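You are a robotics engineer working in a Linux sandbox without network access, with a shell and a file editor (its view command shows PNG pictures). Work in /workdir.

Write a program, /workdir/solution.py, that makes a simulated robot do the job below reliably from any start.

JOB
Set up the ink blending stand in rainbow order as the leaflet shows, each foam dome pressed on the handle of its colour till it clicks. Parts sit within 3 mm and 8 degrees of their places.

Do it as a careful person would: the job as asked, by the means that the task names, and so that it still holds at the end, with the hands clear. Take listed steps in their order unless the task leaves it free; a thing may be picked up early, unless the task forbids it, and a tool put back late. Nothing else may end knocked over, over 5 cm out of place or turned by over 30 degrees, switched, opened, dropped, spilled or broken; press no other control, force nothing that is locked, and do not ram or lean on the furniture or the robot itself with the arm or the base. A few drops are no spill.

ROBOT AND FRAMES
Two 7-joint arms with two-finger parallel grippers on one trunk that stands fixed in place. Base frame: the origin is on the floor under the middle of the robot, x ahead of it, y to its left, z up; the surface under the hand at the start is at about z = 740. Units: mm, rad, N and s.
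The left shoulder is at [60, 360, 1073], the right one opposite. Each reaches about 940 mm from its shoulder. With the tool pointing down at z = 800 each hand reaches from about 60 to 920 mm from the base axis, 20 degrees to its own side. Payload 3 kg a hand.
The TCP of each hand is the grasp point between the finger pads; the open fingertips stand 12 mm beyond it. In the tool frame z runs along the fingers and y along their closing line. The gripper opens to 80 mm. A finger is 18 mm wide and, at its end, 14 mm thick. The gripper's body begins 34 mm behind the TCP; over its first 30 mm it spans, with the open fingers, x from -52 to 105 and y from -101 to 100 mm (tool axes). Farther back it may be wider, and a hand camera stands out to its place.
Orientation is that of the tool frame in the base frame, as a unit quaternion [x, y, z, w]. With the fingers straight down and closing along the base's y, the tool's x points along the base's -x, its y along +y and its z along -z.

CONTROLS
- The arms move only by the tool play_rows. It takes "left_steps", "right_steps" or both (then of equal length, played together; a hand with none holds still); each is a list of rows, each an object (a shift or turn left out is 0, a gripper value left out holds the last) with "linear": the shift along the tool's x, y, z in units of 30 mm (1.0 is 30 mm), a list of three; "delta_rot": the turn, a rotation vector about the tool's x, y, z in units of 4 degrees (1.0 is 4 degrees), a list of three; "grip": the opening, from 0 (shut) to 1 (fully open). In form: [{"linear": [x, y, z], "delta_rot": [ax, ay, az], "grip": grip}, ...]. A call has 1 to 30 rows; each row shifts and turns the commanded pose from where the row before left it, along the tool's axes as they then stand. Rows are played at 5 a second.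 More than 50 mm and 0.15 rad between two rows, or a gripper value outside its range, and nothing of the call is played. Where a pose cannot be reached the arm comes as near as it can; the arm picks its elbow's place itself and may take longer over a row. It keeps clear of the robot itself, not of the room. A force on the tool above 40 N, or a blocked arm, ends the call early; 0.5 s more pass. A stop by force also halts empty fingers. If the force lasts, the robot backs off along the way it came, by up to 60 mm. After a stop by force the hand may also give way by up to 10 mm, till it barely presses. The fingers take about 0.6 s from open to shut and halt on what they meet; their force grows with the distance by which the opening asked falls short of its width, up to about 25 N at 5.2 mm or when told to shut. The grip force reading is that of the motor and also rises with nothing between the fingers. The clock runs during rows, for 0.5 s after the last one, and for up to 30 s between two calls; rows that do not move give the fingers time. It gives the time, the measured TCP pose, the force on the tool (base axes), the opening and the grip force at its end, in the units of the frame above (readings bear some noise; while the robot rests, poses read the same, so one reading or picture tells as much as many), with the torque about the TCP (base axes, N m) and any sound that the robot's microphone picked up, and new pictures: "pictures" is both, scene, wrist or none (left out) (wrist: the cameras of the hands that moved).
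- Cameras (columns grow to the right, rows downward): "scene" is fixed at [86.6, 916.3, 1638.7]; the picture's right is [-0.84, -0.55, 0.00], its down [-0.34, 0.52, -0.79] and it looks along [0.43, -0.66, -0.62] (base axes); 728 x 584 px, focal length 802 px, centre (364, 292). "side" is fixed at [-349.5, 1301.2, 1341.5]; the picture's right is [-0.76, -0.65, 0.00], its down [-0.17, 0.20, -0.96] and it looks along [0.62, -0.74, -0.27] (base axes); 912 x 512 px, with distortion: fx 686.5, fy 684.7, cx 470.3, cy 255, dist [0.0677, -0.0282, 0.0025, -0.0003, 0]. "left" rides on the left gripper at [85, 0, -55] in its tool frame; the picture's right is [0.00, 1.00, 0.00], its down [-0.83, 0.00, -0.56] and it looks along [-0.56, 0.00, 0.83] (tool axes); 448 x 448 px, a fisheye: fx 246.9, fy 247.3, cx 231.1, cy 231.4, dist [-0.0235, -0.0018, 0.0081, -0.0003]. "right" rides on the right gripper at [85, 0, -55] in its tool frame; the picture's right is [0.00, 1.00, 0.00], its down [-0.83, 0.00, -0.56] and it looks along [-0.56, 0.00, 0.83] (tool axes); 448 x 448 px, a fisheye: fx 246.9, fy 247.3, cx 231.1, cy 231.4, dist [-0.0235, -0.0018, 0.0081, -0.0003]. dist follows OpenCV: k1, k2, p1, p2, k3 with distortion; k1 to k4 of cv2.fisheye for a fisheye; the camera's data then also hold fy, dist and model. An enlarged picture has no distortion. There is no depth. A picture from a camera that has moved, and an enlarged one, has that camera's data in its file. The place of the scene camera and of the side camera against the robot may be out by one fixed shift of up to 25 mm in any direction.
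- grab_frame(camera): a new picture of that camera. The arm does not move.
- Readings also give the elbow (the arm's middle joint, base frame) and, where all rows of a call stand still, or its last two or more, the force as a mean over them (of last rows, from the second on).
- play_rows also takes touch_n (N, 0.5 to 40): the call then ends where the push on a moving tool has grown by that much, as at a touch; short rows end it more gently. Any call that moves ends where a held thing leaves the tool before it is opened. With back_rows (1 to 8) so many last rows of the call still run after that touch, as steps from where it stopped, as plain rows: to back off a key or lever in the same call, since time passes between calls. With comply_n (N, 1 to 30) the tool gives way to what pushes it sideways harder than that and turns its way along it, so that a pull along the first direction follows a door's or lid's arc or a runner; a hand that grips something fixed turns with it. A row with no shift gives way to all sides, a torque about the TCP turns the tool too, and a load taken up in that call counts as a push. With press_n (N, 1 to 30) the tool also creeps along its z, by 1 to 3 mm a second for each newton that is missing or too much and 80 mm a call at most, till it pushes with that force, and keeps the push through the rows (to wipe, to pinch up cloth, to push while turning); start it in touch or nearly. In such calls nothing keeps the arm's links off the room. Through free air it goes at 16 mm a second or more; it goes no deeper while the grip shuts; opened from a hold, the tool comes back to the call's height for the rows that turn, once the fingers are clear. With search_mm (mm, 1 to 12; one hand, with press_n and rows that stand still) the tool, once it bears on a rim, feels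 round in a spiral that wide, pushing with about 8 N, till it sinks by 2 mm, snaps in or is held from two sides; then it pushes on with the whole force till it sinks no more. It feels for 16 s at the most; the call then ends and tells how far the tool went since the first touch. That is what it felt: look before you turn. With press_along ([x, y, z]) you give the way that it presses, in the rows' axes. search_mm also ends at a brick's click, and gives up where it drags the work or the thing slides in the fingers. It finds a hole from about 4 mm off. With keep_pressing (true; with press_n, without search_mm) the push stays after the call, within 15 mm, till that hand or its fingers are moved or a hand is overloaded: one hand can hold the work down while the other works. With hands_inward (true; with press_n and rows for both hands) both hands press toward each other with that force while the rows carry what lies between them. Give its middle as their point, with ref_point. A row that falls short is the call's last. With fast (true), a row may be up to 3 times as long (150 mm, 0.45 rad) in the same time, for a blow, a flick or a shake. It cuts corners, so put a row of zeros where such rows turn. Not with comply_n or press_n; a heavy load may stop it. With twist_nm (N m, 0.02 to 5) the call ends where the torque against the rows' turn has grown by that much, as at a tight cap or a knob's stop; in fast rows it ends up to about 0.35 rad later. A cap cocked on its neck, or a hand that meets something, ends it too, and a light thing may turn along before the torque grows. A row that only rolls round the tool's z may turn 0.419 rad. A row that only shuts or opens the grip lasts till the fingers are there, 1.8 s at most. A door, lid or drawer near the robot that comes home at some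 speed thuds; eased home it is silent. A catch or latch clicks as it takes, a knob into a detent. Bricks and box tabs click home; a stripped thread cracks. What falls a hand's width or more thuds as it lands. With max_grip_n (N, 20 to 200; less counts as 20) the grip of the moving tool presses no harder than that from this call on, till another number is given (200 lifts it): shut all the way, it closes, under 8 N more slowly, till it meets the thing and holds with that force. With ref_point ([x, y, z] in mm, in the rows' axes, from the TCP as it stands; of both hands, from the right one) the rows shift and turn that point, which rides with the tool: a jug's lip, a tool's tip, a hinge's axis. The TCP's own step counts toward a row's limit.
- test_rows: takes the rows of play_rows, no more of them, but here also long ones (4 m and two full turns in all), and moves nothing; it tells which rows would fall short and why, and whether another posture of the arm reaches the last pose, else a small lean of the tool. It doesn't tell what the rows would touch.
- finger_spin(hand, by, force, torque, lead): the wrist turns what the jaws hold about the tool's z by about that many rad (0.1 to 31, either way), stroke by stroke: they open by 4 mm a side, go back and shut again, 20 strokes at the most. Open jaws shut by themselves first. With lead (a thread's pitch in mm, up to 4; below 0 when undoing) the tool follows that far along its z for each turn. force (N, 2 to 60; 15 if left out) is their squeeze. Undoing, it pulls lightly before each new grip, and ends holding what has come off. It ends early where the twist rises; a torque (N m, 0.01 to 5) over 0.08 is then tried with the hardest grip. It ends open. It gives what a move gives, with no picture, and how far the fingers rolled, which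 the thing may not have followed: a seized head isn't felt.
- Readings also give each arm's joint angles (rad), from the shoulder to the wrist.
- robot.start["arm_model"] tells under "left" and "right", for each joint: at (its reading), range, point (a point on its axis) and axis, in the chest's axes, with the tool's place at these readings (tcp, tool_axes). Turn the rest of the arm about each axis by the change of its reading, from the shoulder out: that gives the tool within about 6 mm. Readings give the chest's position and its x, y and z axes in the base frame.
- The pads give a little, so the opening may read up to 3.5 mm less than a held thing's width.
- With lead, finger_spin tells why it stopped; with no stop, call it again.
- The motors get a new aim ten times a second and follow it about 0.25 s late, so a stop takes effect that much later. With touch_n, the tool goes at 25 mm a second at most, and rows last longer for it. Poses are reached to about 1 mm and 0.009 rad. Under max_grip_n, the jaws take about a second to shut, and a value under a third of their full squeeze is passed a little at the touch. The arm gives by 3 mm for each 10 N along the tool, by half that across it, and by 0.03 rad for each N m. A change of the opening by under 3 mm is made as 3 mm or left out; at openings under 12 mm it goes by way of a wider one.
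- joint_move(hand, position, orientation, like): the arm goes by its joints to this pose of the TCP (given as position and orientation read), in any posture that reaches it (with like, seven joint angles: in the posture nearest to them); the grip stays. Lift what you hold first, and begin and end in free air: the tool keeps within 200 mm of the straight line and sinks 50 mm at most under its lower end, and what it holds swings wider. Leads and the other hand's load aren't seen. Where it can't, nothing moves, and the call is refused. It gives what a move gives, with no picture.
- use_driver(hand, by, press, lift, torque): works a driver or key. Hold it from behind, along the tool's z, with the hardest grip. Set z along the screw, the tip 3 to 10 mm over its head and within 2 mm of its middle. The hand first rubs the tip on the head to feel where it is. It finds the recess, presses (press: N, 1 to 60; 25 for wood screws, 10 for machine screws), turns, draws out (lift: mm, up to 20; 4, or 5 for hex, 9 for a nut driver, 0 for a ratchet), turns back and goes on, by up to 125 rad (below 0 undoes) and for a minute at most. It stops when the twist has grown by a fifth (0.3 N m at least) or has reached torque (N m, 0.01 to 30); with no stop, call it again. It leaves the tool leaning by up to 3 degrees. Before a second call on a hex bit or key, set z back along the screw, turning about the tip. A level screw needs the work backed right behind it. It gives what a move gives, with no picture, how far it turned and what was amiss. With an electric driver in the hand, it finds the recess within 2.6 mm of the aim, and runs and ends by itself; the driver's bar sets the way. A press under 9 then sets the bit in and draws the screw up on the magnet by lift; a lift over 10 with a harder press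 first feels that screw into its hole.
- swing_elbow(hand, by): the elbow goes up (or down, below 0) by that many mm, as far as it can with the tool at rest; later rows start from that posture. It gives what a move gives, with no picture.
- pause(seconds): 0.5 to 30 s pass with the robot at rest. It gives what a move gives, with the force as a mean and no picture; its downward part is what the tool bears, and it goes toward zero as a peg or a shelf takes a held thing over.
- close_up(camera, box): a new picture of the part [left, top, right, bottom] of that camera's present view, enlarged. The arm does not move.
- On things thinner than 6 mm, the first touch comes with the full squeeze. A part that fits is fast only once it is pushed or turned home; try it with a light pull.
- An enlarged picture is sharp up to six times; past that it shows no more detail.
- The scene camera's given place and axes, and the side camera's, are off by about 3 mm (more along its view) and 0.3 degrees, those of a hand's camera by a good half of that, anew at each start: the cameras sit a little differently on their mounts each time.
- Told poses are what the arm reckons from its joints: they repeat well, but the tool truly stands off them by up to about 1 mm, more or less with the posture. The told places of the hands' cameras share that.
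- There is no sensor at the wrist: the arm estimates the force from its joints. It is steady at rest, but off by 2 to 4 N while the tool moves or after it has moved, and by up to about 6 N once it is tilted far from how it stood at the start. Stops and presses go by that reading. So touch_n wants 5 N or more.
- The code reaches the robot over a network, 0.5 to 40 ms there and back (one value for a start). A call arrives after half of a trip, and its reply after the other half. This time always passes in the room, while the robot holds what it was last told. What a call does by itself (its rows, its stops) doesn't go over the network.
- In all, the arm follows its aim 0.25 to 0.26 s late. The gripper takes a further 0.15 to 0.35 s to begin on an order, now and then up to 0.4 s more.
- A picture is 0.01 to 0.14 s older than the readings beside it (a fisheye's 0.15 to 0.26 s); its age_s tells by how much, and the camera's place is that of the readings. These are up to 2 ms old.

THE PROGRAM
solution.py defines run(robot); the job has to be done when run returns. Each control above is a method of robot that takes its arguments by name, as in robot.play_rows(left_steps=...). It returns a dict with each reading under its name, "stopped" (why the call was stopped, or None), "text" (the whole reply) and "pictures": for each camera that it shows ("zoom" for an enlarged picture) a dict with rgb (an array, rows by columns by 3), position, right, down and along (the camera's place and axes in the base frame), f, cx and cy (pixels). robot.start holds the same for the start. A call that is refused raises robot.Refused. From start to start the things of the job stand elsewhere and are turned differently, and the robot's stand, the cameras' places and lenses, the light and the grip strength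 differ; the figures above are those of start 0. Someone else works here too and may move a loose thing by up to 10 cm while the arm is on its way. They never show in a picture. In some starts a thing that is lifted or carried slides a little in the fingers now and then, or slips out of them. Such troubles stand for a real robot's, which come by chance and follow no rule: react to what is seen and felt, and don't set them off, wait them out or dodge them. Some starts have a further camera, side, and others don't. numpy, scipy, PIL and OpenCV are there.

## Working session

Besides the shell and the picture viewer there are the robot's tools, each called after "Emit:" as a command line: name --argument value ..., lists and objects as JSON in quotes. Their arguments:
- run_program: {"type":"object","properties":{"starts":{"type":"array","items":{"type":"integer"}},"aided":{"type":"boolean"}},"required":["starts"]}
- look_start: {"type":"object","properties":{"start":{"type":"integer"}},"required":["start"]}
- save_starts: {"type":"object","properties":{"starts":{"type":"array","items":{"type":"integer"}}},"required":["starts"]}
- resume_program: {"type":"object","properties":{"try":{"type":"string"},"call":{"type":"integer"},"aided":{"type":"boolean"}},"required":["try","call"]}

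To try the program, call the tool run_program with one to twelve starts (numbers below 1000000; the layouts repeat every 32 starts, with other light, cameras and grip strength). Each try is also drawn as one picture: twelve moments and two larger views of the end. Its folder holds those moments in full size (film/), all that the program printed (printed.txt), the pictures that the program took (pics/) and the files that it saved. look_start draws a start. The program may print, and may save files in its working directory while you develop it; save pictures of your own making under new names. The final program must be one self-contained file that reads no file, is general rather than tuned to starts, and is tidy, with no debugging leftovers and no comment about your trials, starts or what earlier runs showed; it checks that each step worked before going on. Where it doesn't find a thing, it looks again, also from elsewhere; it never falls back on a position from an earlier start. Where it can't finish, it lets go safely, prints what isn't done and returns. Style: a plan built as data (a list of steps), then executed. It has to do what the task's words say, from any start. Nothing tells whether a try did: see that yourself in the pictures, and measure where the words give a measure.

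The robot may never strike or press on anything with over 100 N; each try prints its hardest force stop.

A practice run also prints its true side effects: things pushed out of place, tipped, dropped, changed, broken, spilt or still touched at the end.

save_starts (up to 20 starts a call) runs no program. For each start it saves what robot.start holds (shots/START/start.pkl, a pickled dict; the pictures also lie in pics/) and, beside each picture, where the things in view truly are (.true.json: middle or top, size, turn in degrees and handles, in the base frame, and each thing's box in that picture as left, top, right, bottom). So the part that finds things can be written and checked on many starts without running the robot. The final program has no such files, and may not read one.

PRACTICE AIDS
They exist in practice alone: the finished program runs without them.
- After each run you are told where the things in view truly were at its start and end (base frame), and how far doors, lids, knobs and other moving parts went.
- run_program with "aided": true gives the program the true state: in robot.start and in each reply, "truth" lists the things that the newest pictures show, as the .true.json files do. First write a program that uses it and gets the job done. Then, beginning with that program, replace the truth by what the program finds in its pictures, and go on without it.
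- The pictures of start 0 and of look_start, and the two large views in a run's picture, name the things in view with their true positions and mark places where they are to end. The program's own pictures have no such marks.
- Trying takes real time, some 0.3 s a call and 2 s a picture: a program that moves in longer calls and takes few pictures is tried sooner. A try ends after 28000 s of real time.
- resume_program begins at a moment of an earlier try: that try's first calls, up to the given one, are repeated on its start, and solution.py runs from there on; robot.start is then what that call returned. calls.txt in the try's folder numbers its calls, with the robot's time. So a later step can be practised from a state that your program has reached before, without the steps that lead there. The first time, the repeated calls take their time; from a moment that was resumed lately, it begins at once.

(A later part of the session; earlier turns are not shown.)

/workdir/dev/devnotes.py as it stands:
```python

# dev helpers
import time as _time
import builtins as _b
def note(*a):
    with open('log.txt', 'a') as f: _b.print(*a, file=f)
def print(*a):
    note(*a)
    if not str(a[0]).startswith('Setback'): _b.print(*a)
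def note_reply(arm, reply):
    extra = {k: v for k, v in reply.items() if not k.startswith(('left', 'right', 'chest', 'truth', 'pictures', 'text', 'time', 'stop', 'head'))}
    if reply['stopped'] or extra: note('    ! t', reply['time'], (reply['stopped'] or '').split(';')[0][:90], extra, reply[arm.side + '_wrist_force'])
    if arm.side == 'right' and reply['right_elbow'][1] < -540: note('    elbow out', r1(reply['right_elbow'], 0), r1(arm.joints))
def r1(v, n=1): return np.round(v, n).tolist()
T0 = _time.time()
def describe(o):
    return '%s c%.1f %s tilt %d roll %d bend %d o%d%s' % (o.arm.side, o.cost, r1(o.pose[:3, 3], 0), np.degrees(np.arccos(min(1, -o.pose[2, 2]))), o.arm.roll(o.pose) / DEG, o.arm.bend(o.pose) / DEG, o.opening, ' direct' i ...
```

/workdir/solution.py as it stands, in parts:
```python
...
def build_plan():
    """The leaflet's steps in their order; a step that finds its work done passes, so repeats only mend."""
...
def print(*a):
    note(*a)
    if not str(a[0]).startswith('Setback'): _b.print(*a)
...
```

View /workdir/pics/ends.png

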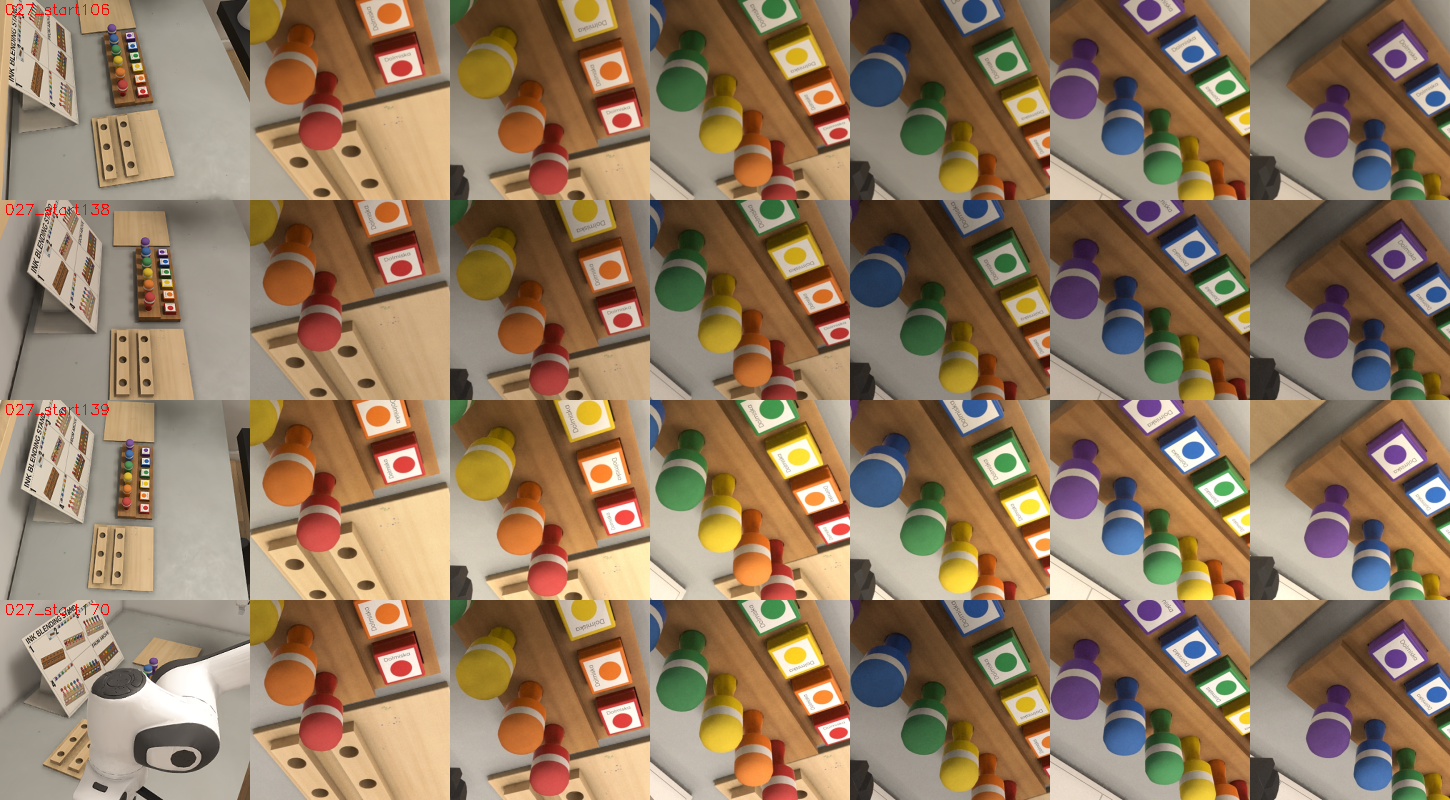

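```bash
cd /workdir && grep -h "shut" runs/02[2-7]*/log.txt | awk -F'[],[]' '{print $4}' | sort -n | uniq -c | tail -12; grep -A16 "^blue ink" runs/027_start138/log.txt | head -18 | cut -c1-150; grep -c "fingers met" runs/02[2-7]*/log.txt | grep -v ":0"; grep -n "def note_reply" -A8 dev/sol.py
```

```text
     14  0.7
     16  0.8
      9  0.9
      8  1.0
      2  1.1
      3  1.2
      3  1.3
      1  1.4
      2  2.2
      1  2.5
      1  2.8
      1  5.1
blue ink  t 150.7 q3 [-0.4, 0.0] real 234
    grasp right c19.5 [917.0, -482.0, 764.0] tilt 35 roll 11 bend 30 o53
    seen blue ink [923.0, -479.0, 740.7] tilt 0.7 sup 1.0 moved 1.7
    grasp right c26.3 [916.0, -484.0, 764.0] tilt 37 roll 13 bend 31 o53
    seen blue ink [921.4, -480.0, 740.0] tilt 4.3 sup 0.77 moved 2.0
    shut 35.7 37.2 at [-0.0, -0.2, 2.5]
    hold [9.5, 2.2, 26.4] [11.9, 2.1, 24.9] axis [-41.1, -5.0] was [10.0, 2.8, 25.3] sup 0.97 w 35.7
    place standings right c5.7 [400.0, -406.0, 779.0] tilt 46 roll 53 bend 26 o0
    hold [9.9, 1.3, 26.3] [11.6, 1.3, 25.2] axis [-41.6, -5.0] was [11.9, 2.1, 24.9] sup 1.0 w 35.7
blue ink  t 209.8 q3 [-0.4, -0.3] real 336
    grasp right c2.5 [399.0, -397.0, 767.0] tilt 0 roll 51 bend 1 o48 direct
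    seen blue ink [401.8, -389.2, 740.4] tilt 1.7 sup 0.93 moved 7.7
    grasp right c2.4 [402.0, -389.0, 767.0] tilt 0 roll 32 bend 1 o48 direct
    seen blue ink [402.7, -389.3, 740.7] tilt 0.4 sup 1.0 moved 0.9
    shut 35.0 36.7 at [-0.3, 0.2, -0.0]
    hold [0.1, -0.2, 27.4] [0.1, -0.2, 27.4] axis [-0.0, -0.2] was [0.1, -0.3, 27.0] sup 0.87 w 35.0
    place seatings right c1.1 [590.0, -267.0, 781.0] tilt 0 roll 35 bend 22 o0
    place seatings right c0.9 [591.0, -267.0, 781.0] tilt 0 roll 35 bend 22 o0
2041:def note_reply(arm, reply):
2042-    extra = {k: v for k, v in reply.items() if not k.startswith(('left', 'right', 'chest', 'truth', 'pictures', 'text', 'time', 'stop', 'head'))}
2043-    if reply['stopped'] or extra: note('    ! t', reply['time'], (reply['stopped'] or '').split(';')[0][:90], extra, reply[arm.side + '_wrist_force'])
2044-    if arm.side == 'right' and reply['right_elbow'][1] < -540: note('    elbow out', r1(reply['right_elbow'], 0), r1(arm.joints))
2045-def r1(v, n=1): return np.round(v, n).tolist()
2046-T0 = _time.time()
2047-def describe(o):
2048-    return '%s c%.1f %s tilt %d roll %d bend %d o%d%s' % (o.arm.side, o.cost, r1(o.pose[:3, 3], 0), np.degrees(np.arccos(min(1, -o.pose[2, 2]))), o.arm.roll(o.pose) / DEG, o.arm.bend(o.pose) / DEG, o.opening, ' direct' if o.direct else '')
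```

```bash
cd /workdir && cp -r src old/src_027 && python3 build.py final && cat build.py && grep -n "note\|dbg\|r1(\|# dev\|describe\|_time\|T0\|open(" solution.py; awk 'length>120' solution.py | wc -l; wc -l solution.py; python3 -c "import solution; print(len(solution.build_plan()))"; a=$(grep -n "^def box_depth" solution.py | cut -d: -f1); b=$(grep -n "what is known of the table" solution.py | cut -d: -f1); sed -n "$((a+3)),$((a+260))p" solution.py
```

```text
import glob,sys
src=''.join(open(f).read() for f in sorted(glob.glob('/workdir/src/*.py')))
dev=src+open('/workdir/dev/devnotes.py').read()
open('/workdir/dev/sol.py','w').write(dev)
if 'final' in sys.argv:
    open('/workdir/solution.py','w').write(''.join(l for l in src.splitlines(True) if not l.rstrip().endswith('# dev')).rstrip()+'\n')
elif len(sys.argv)>1: open('/workdir/solution.py','w').write(dev+''.join(open(a).read() for a in sys.argv[1:] if a!='dev'))
127:    """A body, described by the edges that a camera can see of it.
0
2002 solution.py
111


# ---------------------------------------------------------------- shapes

class Shape:
    """A body, described by the edges that a camera can see of it.

    An edge sample lies between two faces. It is seen where the body's outline runs through it or,
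    if it is `lasting`, whenever one of its faces is well turned to the camera. At a `coloured` edge the
    body's colour ends in the direction `outward`; the other edges show by contrast alone.
    """
    RAY_STEPS = np.geomspace(0.8, 70, 18)[:, None]

    def __init__(self, depth, lumps):
        self.depth = depth
        self.lumps = lumps
        self.skin = np.concatenate(lumps)
        self.middle = (self.skin.min(0) + self.skin.max(0)) / 2
        self.samples = np.zeros((0, 17))
        self.steadiness = 0.0   # how much better a fit has to be if it is to turn the body

    def add(self, points, along, faces, outward=None, coloured=True):
        lasting = outward is not None
        columns = [points, along, *faces, outward if lasting else np.add(*faces), [lasting, coloured]]
        block = np.hstack([np.broadcast_to(c, (len(points), np.shape(c)[-1])) for c in columns])
        self.samples = np.vstack([self.samples, block])

    def add_line(self, start, end, faces, spacing=3.0, **kind):
        count = max(1, round(np.linalg.norm(np.subtract(end, start)) / spacing))
        share = (np.arange(count)[:, None] + 0.5) / count
        self.add(start + share * np.subtract(end, start), np.subtract(end, start), faces, **kind)

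    def add_circle(self, centre, radius, faces, outward=None, coloured=True):
        """Faces and outward direction are given as (radial, axial) pairs."""
        radial = around(max(20, round(2.6 * radius)))
        faces = [radial * r + Z * z for r, z in faces]
        outward = None if outward is None else radial * outward[0] + Z * outward[1]
        self.add(centre + radial * radius, np.cross(Z, radial), faces, outward, coloured)

    def edges(self, pose, eye):
        """Points of the edges seen from `eye`, their normals across the line of sight, and their kind."""
        local_eye = carry(np.linalg.inv(pose), eye)
        sight = unit(local_eye - self.samples[:, :3])
        first, second = ((self.samples[:, k:k + 3] * sight).sum(1) for k in (6, 9))
        rows = self.samples[np.where(self.samples[:, 15] > 0, np.maximum(first, second) > 0.3, first * second < 0)]
        points, along, lasting, coloured = rows[:, :3], rows[:, 3:6], rows[:, 15] > 0, rows[:, 16] > 0
        ray = unit(points - local_eye)
        across = unit(np.cross(along, ray))
        side = np.sign((across * rows[:, 12:15]).sum(1))[:, None]
        march = ray[:, None] * self.RAY_STEPS
        hidden = (self.depth(points[:, None] - march) > 0.3).any(1)
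        backed = (self.depth((points + across * side)[:, None] + march) > 0).any(1)
        seen = ~hidden & ~(backed & coloured & ~lasting)
        points = carry(pose, points[seen])
        normals = unit(np.cross(along[seen] @ pose[:3, :3].T, points - eye)) * side[seen]
        return points, normals, coloured[seen]


def lathe(profile, white):
    """A turned body from its (radius, height) profile; `white` lists the stretches without colour."""
    profile = np.array(profile, float)
    runs = unit(np.diff(profile, axis=0))
    normals = runs[:, ::-1] * [1, -1]
    heights = profile[1:-1, 1] + 1e-4 * np.arange(len(profile) - 2)

    def depth(points):
        z = points[..., 2]
        wall = np.interp(z, heights, profile[1:-1, 0]) - np.hypot(points[..., 0], points[..., 1])
        return np.minimum(wall, np.minimum(z, profile[-1, 1] - z))

    lumps = [np.concatenate([around(32) * r + Z * z for r, z in np.linspace(a, b, 4)])
             for a, b in zip(profile, profile[1:])]
    shape = Shape(depth, lumps)
    for k, (start, end) in enumerate(zip(profile, profile[1:])):
        coloured = k not in white
        count = round(np.linalg.norm(end - start) / 2.5) if abs(normals[k, 1]) < 0.99 else 0
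        faces = [around(48, half) * normals[k, 0] + Z * normals[k, 1] for half in (-0.5, 0.5)]
        for share in (np.arange(count) + 0.5) / max(count, 1):
            r, z = start + share * (end - start)
            shape.add(around(48) * r + Z * z, around(48) * runs[k, 0] + Z * runs[k, 1], faces, coloured=coloured)
        if k and coloured == (k - 1 not in white):
            shape.add_circle(Z * start[1], start[0], normals[k - 1:k + 1], coloured=coloured)
        elif k:
            outward = (runs[k - 1] + runs[k]) * (-1 if coloured else 1)
            shape.add_circle(Z * start[1], start[0], normals[k - 1:k + 1], outward)
    return shape


def quarter_turns():
    return [turn(Z * k * np.pi / 2) for k in range(4)]


def ink_shape():
    half, height, bevel, label = 18.0, 24.15, 2.0, 15.0
    low, high = np.array([-half, -half, 0]), np.array([half, half, height])
    shape = Shape(lambda points: box_depth(points, low, high) - 0.3, [box_skin(low, high, 4)])
    inner = half - bevel
    for quarter in quarter_turns():
        out, side = quarter[:, 0], quarter[:, 1]
        bottom, top = out * inner + Z * bevel, out * inner + Z * (height - bevel)
        for start, end, a, b in ((bottom - side * inner, bottom + side * inner, out, -Z),
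                                 (top - side * inner, top + side * inner, out, Z),
                                 (bottom + side * inner, top + side * inner, out, side)):
            fan = [a * np.cos(t) + b * np.sin(t) for t in np.linspace(0, np.pi / 2, 4)]
            for faces in zip(fan, fan[1:]):
                bulge = unit(np.add(*faces)) * bevel
                shape.add_line(start + bulge, end + bulge, faces)
        corner = out * label + Z * height
        shape.add_line(corner - side * label, corner + side * label, (Z, Z), outward=-out)
        seam = out * half + Z * 12
        shape.add_line(seam - side * inner, seam + side * inner, (out, out), outward=Z, coloured=False)
    return shape


def underside_shape(dome):
    """A dome by its white base, a ring around the socket."""
    shape = Shape(dome.depth, dome.lumps)
    shape.add_circle(Z * 0, 15.83, [(0, -1), (0, -1)], (1, 0))
    shape.add_circle(Z * 0, 6.3, [(0, -1), (0, -1)], (-1, 0))
    return shape


def stand_shapes():
    """The stand by its outline, and by the marks on its top: edges, holes and pockets."""
    length, width, step, low, high = 164.75, 64.85, -1.85, 17.9, 28.0
    blocks = [np.array([[-length, -width, 0], [length, width, low]]),
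              np.array([[-length, step, 0], [length, width, high]])]
    outline, marks = (Shape(lambda points: np.maximum(*[box_depth(points, *block) for block in blocks]),
                            [box_skin(*block, 8) for block in blocks]) for _ in range(2))
    section = np.array([[0, -width, 0], [0, width, 0], [0, width, high], [0, step, high],
                        [0, step, low], [0, -width, low]])
    for before, corner, after in zip(np.roll(section, 1, 0), section, np.roll(section, -1, 0)):
        face_before, face = unit(np.cross(corner - before, X)), unit(np.cross(after - corner, X))
        lines = [(corner - X * length, corner + X * length, (face_before, face))]
        lines += [(corner + end * length, after + end * length, (face, end)) for end in (X, -X)]
        for start, end, faces in lines:
            outline.add_line(start, end, faces, 6)
            if min(start[2], end[2]) > 0 and max(f[2] for f in faces) > 0.5:
                marks.add_line(start, end, faces, 6, outward=np.add(*faces), coloured=False)
    for x in COLUMNS:
        marks.add_circle(np.array([x, ROW, high]), 10.52, [(0, 1), (0, 1)], (1, 0), coloured=False)
        for quarter in quarter_turns():
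            middle, side = quarter[:, 0] * 18.8 + [x, -ROW, low], quarter[:, 1] * 16.8
            marks.add_line(middle - side, middle + side, (Z, Z), 4, outward=quarter[:, 0], coloured=False)
    return {"stand": outline, "marks": marks}


def board_shape(rails=()):
    half, rail = np.array([109.5, 112, 0]), np.array([17, 100, 0])
    blocks = [np.array([-half, half + Z * 9])] + [X * x + np.array([-rail, rail + Z * 24.5]) for x in rails]
    shape = Shape(lambda points: np.max([box_depth(points, *block) for block in blocks], 0),
                  [box_skin(*block, 8) for block in blocks])
    for quarter, (z, face) in product(quarter_turns(), ((0, -Z), (9, Z))):
        out, side = quarter[:, 0], quarter[:, 1]
        shape.add_line((out - side) * half + Z * z, (out + side) * half + Z * z, (out, face), 6)
    for x, y in product(rails, (-68, 0, 68)):
        shape.add_circle(np.array([x, y, 24.5]), 10.5, [(0, 1), (0, 1)], (1, 0), coloured=False)
    return shape


RAILS = (10.5, 73.5)
COLUMNS, ROW = np.arange(-130, 131, 52), 34     # x of the stand's six places; y of its holes, and -y of its pockets
SHAPES = {
    **stand_shapes(), "board": board_shape(), "rack": board_shape(RAILS), "ink": ink_shape(),
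    "handle": lathe([(0, 0), (8.35, 0), (9.64, 1.1), (9.91, 24), (7.41, 35.3), (7.97, 43.3), (15.77, 50.5),
                     (15.77, 61.75), (15.52, 62), (6.06, 62), (6.06, 67.1), (4.7, 68.5), (0, 68.5)], white=(9, 10, 11)),
    "dome": lathe([(0, 0), (15.83, 0), (15.83, 7.18), (15.9, 13.9), (13.4, 18.9), (7.5, 22), (0.5, 23), (0, 23)],
                  white=(0, 1)),
}
SHAPES["underside"] = underside_shape(SHAPES["dome"])
SHAPES["dome"].steadiness = SHAPES["underside"].steadiness = 0.12

# ---------------------------------------------------------------- pictures

# Hue range in degrees, saturation range and least brightness, with the table's top taken as white.
TINTS = {
    "red": (-15, 13, 0.38, 2, 0.1), "orange": (13, 33, 0.62, 2, 0.45), "yellow": (40, 62, 0.54, 2, 0.3),
    "green": (85, 170, 0.28, 2, 0.1), "blue": (195, 240, 0.32, 2, 0.1), "purple": (245, 305, 0.27, 2, 0.1),
    "stand": (18, 40, 0.42, 0.72, 0.15), "board": (20, 44, 0.20, 0.43, 0.45),
}
FISHEYE_RADIUS = 238
HAND_BODY = [box_skin((-21, y, -75), (22, y + 26, -33), 13) for y in range(-104, 104, 26)]
FINGER = [box_skin((-9, 0, -6), (9, 14, 12), 9),
          np.vstack([box_skin((-9, 7, -7), (9, 15, -5), 9), box_skin((-11, 11, -34), (11, 26, -22), 8)])]


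def finger_lumps(opening):
    return [(lump + Y * opening / 2) * [1, side, 1] for lump in FINGER for side in (1, -1)]


def sample(image, pixels):
    """Bilinear look-up at an array of (column, row) pairs; 0 outside the picture."""
    pixels = np.asarray(pixels, np.float32) - 0.5
    return cv2.remap(image, pixels, None, cv2.INTER_LINEAR, borderMode=cv2.BORDER_CONSTANT)


class View:
    """One picture of a hand's camera, white-balanced, with what is needed to project into it."""

    def __init__(self, picture, tool, opening, offset, white):
        self.picture, self.tool, self.opening = picture, tool, opening
        self.axes = np.array([picture["right"], picture["down"], picture["along"]])
        self.eye = picture["position"] + tool[:3, :3] @ offset
        self.rgb = (picture["rgb"] / white).astype(np.float32)
        self.hsv = cv2.cvtColor(self.rgb, cv2.COLOR_RGB2HSV)
        self.fisheye = picture.get("model") == "fisheye"
        self.centre = np.array([picture["cx"], picture["cy"]])
        self.focal = np.array([picture["f"], picture.get("fy", picture["f"])])
        self.masks, self.solid = {}, None
        rows, columns = np.indices(self.rgb.shape[:2])
        lens = np.hypot(columns - self.centre[0], rows - self.centre[1]) < FISHEYE_RADIUS
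        self.open = (lens | (not self.fisheye)).astype(np.float32)
        self.past_body = self.open = self.clear_of(carry(tool, lump) for lump in HAND_BODY)
        self.open = self.clear_of(carry(tool, lump) for lump in finger_lumps(opening))

    def project(self, points):
        x, y, z = np.moveaxis((points - self.eye) @ self.axes.T, -1, 0)
        if self.fisheye:
            radius = np.hypot(x, y) + 1e-9
            angle = np.minimum(np.arctan2(radius, z), 1.6)
            scale = angle * np.polyval([*self.picture["dist"][::-1], 1], angle * angle) / radius
        else:
            scale = 1 / np.maximum(z, 5)
        return np.stack([x * scale, y * scale], -1) * self.focal + self.centre

    def ray(self, pixel):
        flat = (pixel - self.centre) / self.focal
        if self.fisheye:
            flat = cv2.fisheye.undistortPoints(flat.reshape(1, 1, 2), np.eye(3), np.array(self.picture["dist"]))
        return unit(np.append(flat, 1) @ self.axes)

    def clear_of(self, lumps):
        """Mask of the pixels that neither the hand nor these convex lumps cover."""
        clear = self.open.copy()
        for lump in lumps:
            outline = cv2.convexHull(np.clip(self.project(lump), -2e4, 2e4).astype(np.int32))
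            cv2.fillConvexPoly(clear, outline, 0)
        return clear

    def hiding(self, cover, solid=None):
        """This view without what some lumps cover, and without the points that `solid` tells to be buried."""
        view = copy(self)
        view.open, view.solid = self.clear_of(cover), solid
        return view

    def of_held(self):
        """This view for a part that is between the fingers."""
        view = copy(self)
        view.open, view.solid = self.past_body, self.in_fingers
        return view

    def in_fingers(self, points):
        """Which points lie in the fingers or in the shade right beside their pads."""
        x, y, z = np.moveaxis(carry(np.linalg.inv(self.tool), points), -1, 0)
        return (np.abs(x) < 10.5) & (np.abs(y) > self.opening / 2 - 2) & (z < 13.5)

    def sees(self, point):
        return sample(self.open, self.project(point)[None, None])[0, 0] > 0.9
```

```bash
cd /workdir && sleep 5; a=$(grep -n "^def box_depth" solution.py | cut -d: -f1); b=$(grep -n "what is known of the table" solution.py | cut -d: -f1); sed -n "$((a+261)),${b}p" solution.py
```

```text
    def shows(self, tint, point):
        """Whether the tint is within a few mm of where a point appears."""
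        pixels = self.project(point + grid(*[np.arange(-6, 7, 3)] * 3).reshape(1, -1, 3))
        return sample(self.mask(tint), pixels).mean() > 0.08

    def mask(self, tint):
        """How much each pixel, from 0 to 1, has this tint; white is a step of about 1 over its surroundings."""
        if tint == "white":
            return np.log(self.rgb.min(-1) + 0.02) / 0.3
        if tint not in self.masks:
            first, last, pale, deep, dark = TINTS[tint]
            hue, saturation, value = cv2.split(self.hsv)
            off_hue = np.abs((hue - (first + last) / 2 + 180) % 360 - 180) - (last - first) / 2
            margin = np.minimum.reduce([-off_hue / 5, (saturation - pale) / 0.12,
                                        (deep - saturation) / 0.12, (value - dark) / 0.1])
            self.masks[tint] = np.clip(margin + 0.5, 0, 1)
        return self.masks[tint]


# ---------------------------------------------------------------- fitting shapes to pictures

LOOSE = np.array([8, 8, 8, 0.3, 0.3, 0.3])
FLAT = np.array([8, 8, 2, 0.004, 0.004, 0.2])
ON_TABLE = np.array([8, 8, 0.01, 1e-4, 1e-4, 0.2])
UNTURNED = np.array([8, 8, 8, 1e-4, 1e-4, 1e-4])
FINE = (3, 2, 2, 1.2, 1.2, 0.8)


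def contrast_of(first, second):
    return np.linalg.norm(first - second, axis=-1) / (np.linalg.norm(first + second, axis=-1) / 2 + 0.3)


def measure_edges(shape, tint, pose, view, reach):
    """Look across each edge for where it is in the picture.

    Returns points, normals, offsets along the normals, strengths (0 to 1), kinds and mm per pixel.
    """
    points, normals, coloured = shape.edges(pose, view.eye)
    pixel = np.linalg.norm(pose[:3, 3] - view.eye) / view.focal[0]
    if len(points):
        pixel = np.median(np.linalg.norm(points - view.eye, axis=1)) / view.focal[0]
        rim = view.project(points[:, None] + normals[:, None] * (np.array([[-2.5], [0], [2.5]]) * pixel))
        keep = (sample(view.open, rim).min(1) > 0.9) & (coloured | (reach <= max(2.5, 2.5 * pixel)))
        if view.solid:
            sight = points[:, None] + unit(view.eye - points)[:, None] * np.arange(0, 40, 4)[:, None]
            keep &= ~view.solid(sight).any(1)
        points, normals, coloured = points[keep], normals[keep], coloured[keep]
    if not len(points):
        return points, normals, np.zeros(0), np.zeros(0), coloured, pixel
    step = max(0.8 * pixel, reach / 12)
    span = int(np.ceil(reach / step))
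    offsets = np.arange(-span - 3, span + 4) * step
    pixels = view.project(points[:, None] + normals[:, None] * offsets[:, None])
    rgb, mask, free = sample(view.rgb, pixels), sample(view.mask(tint), pixels), sample(view.open, pixels) > 0.9

    def drop(values):
        return (values[:, 1:-5] + values[:, 2:-4] - values[:, 4:-2] - values[:, 5:-1]) / 2

    contrast = np.linalg.norm(drop(rgb), axis=-1) / (np.linalg.norm(rgb[:, 3:-3], axis=-1) + 0.3)
    strength = np.where(coloured[:, None], drop(mask), contrast / (contrast + 0.12))
    strength = np.clip(strength, 0, 1) * (free[:, 1:-5] & free[:, 5:-1])
    best = np.argmax(strength * (contrast + 0.1) * np.exp(-0.5 * (offsets[3:-3] / reach) ** 2), 1)
    index = np.arange(len(points))
    near = rgb[index[:, None], best[:, None] + np.arange(7)]
    inner, outer = near[:, :2].mean(1, keepdims=True), near[:, -2:].mean(1, keepdims=True)
    share = ((near[:, 1:-1] - outer) * (inner - outer)).sum(-1) / (((inner - outer) ** 2).sum(-1) + 1e-6)
    found = offsets[best + 3] + (np.clip(share, 0, 1).sum(1) - 2.5) * step
    return points, normals, found, strength[index, best], coloured, pixel


def fit(shape, tint, pose, views, reaches, slack):
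    """Refine a pose on the edges in the views, looking less far in each round.

    `slack` tells how far (three shifts, three turns) the pose may be off. Returns the pose and its support:
    the share of the edges (of the coloured ones, if it has any) that are where it puts them.
    """
    stiffness = np.diag(1 / np.square(slack))
    moved, support = np.zeros(6), 0.0
    for reach in reaches:
        middle = carry(pose, shape.middle)
        rows = []
        for view in views:
            points, normals, found, strength, coloured, pixel = measure_edges(shape, tint, pose, view, reach)
            rows.append(np.column_stack([normals, np.cross(points - middle, normals), found, strength, coloured,
                                         np.full(len(found), pixel)]))
        rows = np.vstack(rows)
        if len(rows) < 12:
            return pose, 0.0
        slopes, (found, strength, coloured, pixel) = rows[:, :6], rows[:, 6:].T
        trust = strength ** 2 / (pixel ** 2 + 0.2 ** 2)
        change = np.zeros(6)
        for width in (1.0, 0.5, 0.25, 0.2):
            scale = np.maximum(reach * width, 0.7 * pixel)
            weighted = slopes.T * (trust / (1 + ((found - slopes @ change) / scale) ** 2) ** 2)
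            change = np.linalg.solve(weighted @ slopes + stiffness, weighted @ found - stiffness @ moved)
        moved += change
        pose = frame(middle + change[:3], turn(change[3:])) @ frame(-middle) @ pose
        hit = np.abs(found - slopes @ change) < np.maximum(1.2 * pixel, 0.7)
        counted = coloured if coloured.any() else np.ones(len(rows))
        support = (np.minimum(strength * 2, 1) * hit * counted).sum() / max(counted.sum(), 12 if coloured.any() else 50)
    return pose, support


def best_fit(shape, tint, starts, view, reaches, likely):
    """Of the fits from several starts the one whose edges agree most closely; `likely` is an axis that is favoured."""
    def merit(result):
        _, _, found, strength, coloured, _ = measure_edges(shape, tint, result[0], view, 0.8)
        hits = np.minimum(strength * 2, 1) * np.exp(-(found / 0.35) ** 2)
        return (((hits - 0.3) / np.where(coloured, 55, 40)).sum()
                + 0.08 * (unit(result[0][:3, 2]) @ likely > np.cos(7 * DEG)))

    free = max((fit(shape, tint, start, [view], reaches, LOOSE) for start in starts), key=merit)
    steady = fit(shape, tint, starts[0], [view], reaches, UNTURNED)
    return steady if merit(steady) + shape.steadiness > merit(free) else free


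def search(shape, tint, poses, extent, views):
    """Each pose slid, by up to `extent` along the three axes, to where its outline fits best; the best first."""
    shifts = grid(*[np.arange(-most, most + 1, 3.5) for most in extent]).reshape(-1, 3)
    found = []
    for pose in poses:
        middle = carry(pose, shape.middle)
        gain, count = np.zeros(len(shifts)), 10.0
        for view in views:
            points, normals, coloured = shape.edges(pose, view.eye)
            points, normals = points[coloured][::2], normals[coloured][::2]
            if len(points):
                slide = (view.project(middle + shifts) - view.project(middle))[:, None]
                inner, outer = (view.project(points + normals * gap) + slide for gap in (-2.2, 2.2))
                mask, free = view.mask(tint), sample(view.open, outer)
                gain += (np.clip(sample(mask, inner) - sample(mask, outer), -1, 1) * free).sum(1)
                count += free.sum(1)
        found.append(((gain / count).max(), shifted(pose, shifts[np.argmax(gain / count)])))
    return [pose for _, pose in sorted(found, key=lambda pair: -pair[0])]


def fit_any_way_up(shape, tint, turns, centre, views):
    """Pose and support of a shape that lies near `centre`, turned about like one of `turns`."""
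    def merit(result):
        edges = [measure_edges(shape, tint, result[0], view, 2.5)[2:5] for view in views]
        return sum((np.minimum(strength * 2, 1) * np.exp(-(found / 1.8) ** 2) - 0.5)[coloured].sum()
                   for found, strength, coloured in edges)

    starts = search(shape, tint, [frame(centre - axes @ shape.middle, axes) for axes in turns], (7, 7, 7), views)[:8]
    starts += [leant(start, shape.middle, X * np.pi) for start in starts]
    return max((fit(shape, tint, start, views, (6, 5, 4) + FINE, LOOSE) for start in starts), key=merit)


def along_sight(pose, eye, point, normal, level):
    """The pose slid along the line of sight, which a picture tells least well, till one of its points
    is near the plane in which it is expected."""
    point = carry(pose, point)
    sight = unit(point - eye)
    slide = (level - point @ normal) / (sight @ normal)
    return shifted(pose, sight * slide * 0.7) if abs(slide) < 6 else pose


def slide_onto_marks(shape, pose, views, radius):
    """The pose slid sideways to where the edges of a shape without colour show the most contrast."""
    steps = np.arange(-radius, radius + 0.1, 1.0)
    shifts = grid(steps, steps, [0]).reshape(-1, 1, 3)
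    gain, count = np.zeros(len(shifts)), 20.0
    for view in views:
        points, normals, _ = shape.edges(pose, view.eye)
        gaps = normals * np.maximum(1.2 * np.linalg.norm(points - view.eye, axis=1) / view.focal[0], 0.8)[:, None]
        inner, outer = (view.project(points + shifts + gap) for gap in (-gaps, gaps))
        contrast = contrast_of(sample(view.rgb, inner), sample(view.rgb, outer))
        free = np.minimum(sample(view.open, inner), sample(view.open, outer)) > 0.9
        gain += (free * contrast / (contrast + 0.12)).sum(1)
        count += free.sum(1)
    return shifted(pose, shifts[np.argmax(gain / count), 0])


def fit_marks(shape, pose, views):
    """Pose and support of a flat shape without colour, and how many of the edges found fix it along its x and y."""
    pose, support = fit(shape, "stand", pose, views, (2.5, 2, 1.2, 0.8), FLAT)
    counts = np.zeros(2)
    for view in views:
        _, normals, found, strength, _, pixel = measure_edges(shape, "stand", pose, view, 0.8)
        hits = np.minimum(strength * 2, 1) * (np.abs(found) < max(1.2 * pixel, 0.7))
        crosswise = (normals @ pose[:3, 0]) ** 2
        counts += hits @ crosswise, hits @ (1 - crosswise)
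    return pose, support, counts


def mosaic(views, layers, places):
    """Mean of picture layers over the views at a grid of places; near views count most."""
    total, weights = 0.0, 1e-3
    for view in views:
        pixels = view.project(places)
        weight = sample(view.open, pixels) / (1 + (np.linalg.norm(places - view.eye, axis=-1) / 450) ** 6)
        total = total + np.array([sample(layer, pixels) for layer in layers(view)]) * weight
        weights = weights + weight
    return total / weights, weights


def white_rings(views, places):
    """Evidence, from 0 to 1, for a white ring with a dark middle at each place of a grid with 4 mm cells."""
    evidence = np.zeros(places.shape[:2])
    for view in views:
        pixels = view.project(places)
        light = sample(view.mask("white"), pixels)
        ring, outside = (np.array([np.roll(light, np.rint(out[:2] * cells).astype(int), (0, 1)) for out in around(8)])
                         for cells in (2.8, 5.3))
        score = np.clip(ring - outside, -1, 1).mean(0) * np.clip(ring.min(0) - light, 0, 1)
        evidence = np.maximum(evidence, score * cv2.erode(sample(view.open, pixels), np.ones((5, 5))))
    return cv2.GaussianBlur(evidence, (0, 0), 0.7)


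def peaks_of(votes, least):
    """Indices of the highest peaks of a grid, the highest first."""
    peaks = np.argwhere((votes == cv2.dilate(votes, np.ones((9, 9)))) & (votes > least))
    return sorted(map(tuple, peaks), key=lambda peak: -votes[peak])[:8]


def best_rectangle(evidence, places, size, rim, yaws):
    """Pose on the table of the rectangle that has the most evidence inside and the least in its rim."""
    cell = places[1, 0, 0] - places[0, 0, 0]
    steps = np.arange(-round(max(size) * 0.8 / cell), round(max(size) * 0.8 / cell) + 1) * cell
    best = (-np.inf, None)
    for yaw in yaws:
        local = np.abs(grid(steps, steps, [0])[:, :, 0] @ turn(Z * yaw))[..., :2] - np.divide(size, 2)
        inside, wider = (np.clip(0.5 - (local - margin).max(-1) / cell, 0, 1) for margin in (0, rim))
        kernel = inside / inside.sum() - (wider - inside) / (wider - inside).sum()
        score = cv2.filter2D(evidence.astype(np.float32), -1, kernel, borderType=cv2.BORDER_CONSTANT)
        if score.max() > best[0]:
            x, y, _ = places.reshape(-1, 3)[score.argmax()]
            best = (score.max(), frame((x, y, TABLE), turn(Z * yaw)))
    return best


def table_white(pictures):
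    """The colour of the bare table, which fills most of the upper part of a hand's picture."""
    pixels = np.concatenate([p["rgb"][15:130, 110:350].reshape(-1, 3) for p in pictures]).astype(float) + 1
    blueness = pixels[:, 2] / pixels[:, 0]
    return np.median(pixels[blueness > np.median(blueness) - 0.08], 0)


def camera_offset(views):
    """How far the camera sits off its told place, in tool axes, judged by the two open finger pads."""
    view = views[0]
    brightest = np.max([cv2.GaussianBlur(v.rgb.mean(-1), (0, 0), 0.7) for v in views], 0)
    across, pads = np.zeros((3, 3)), np.zeros(3)
    for side in (1, -1):
        pad = np.array([2.1, side * (view.opening / 2 + 4), 1.2])
        corner = view.project(carry(view.tool, pad)).astype(int) - 42
        patch = brightest[corner[1]:corner[1] + 84, corner[0]:corner[0] + 84]
        dark = np.clip((1.9 - patch / np.median(patch[36:48, 36:48])) / 0.5 + 0.5, 0, 1)
        labels = cv2.connectedComponents((dark > 0).astype(np.uint8))[1]
        dark = dark * (labels == np.bincount(labels[36:48, 36:48].ravel()).argmax())
        pixel = corner + 0.5 + (np.indices(dark.shape)[::-1] * dark).sum((1, 2)) / dark.sum()
        ray = view.ray(pixel) @ view.tool[:3, :3]
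        across += np.eye(3) - np.outer(ray, ray)
        pads += (np.eye(3) - np.outer(ray, ray)) @ pad
    offset = np.linalg.solve(across, pads) - carry(np.linalg.inv(view.tool), view.eye)
    return offset if np.linalg.norm(offset) < 8 else np.zeros(3)


# ---------------------------------------------------------------- what is known of the table
```

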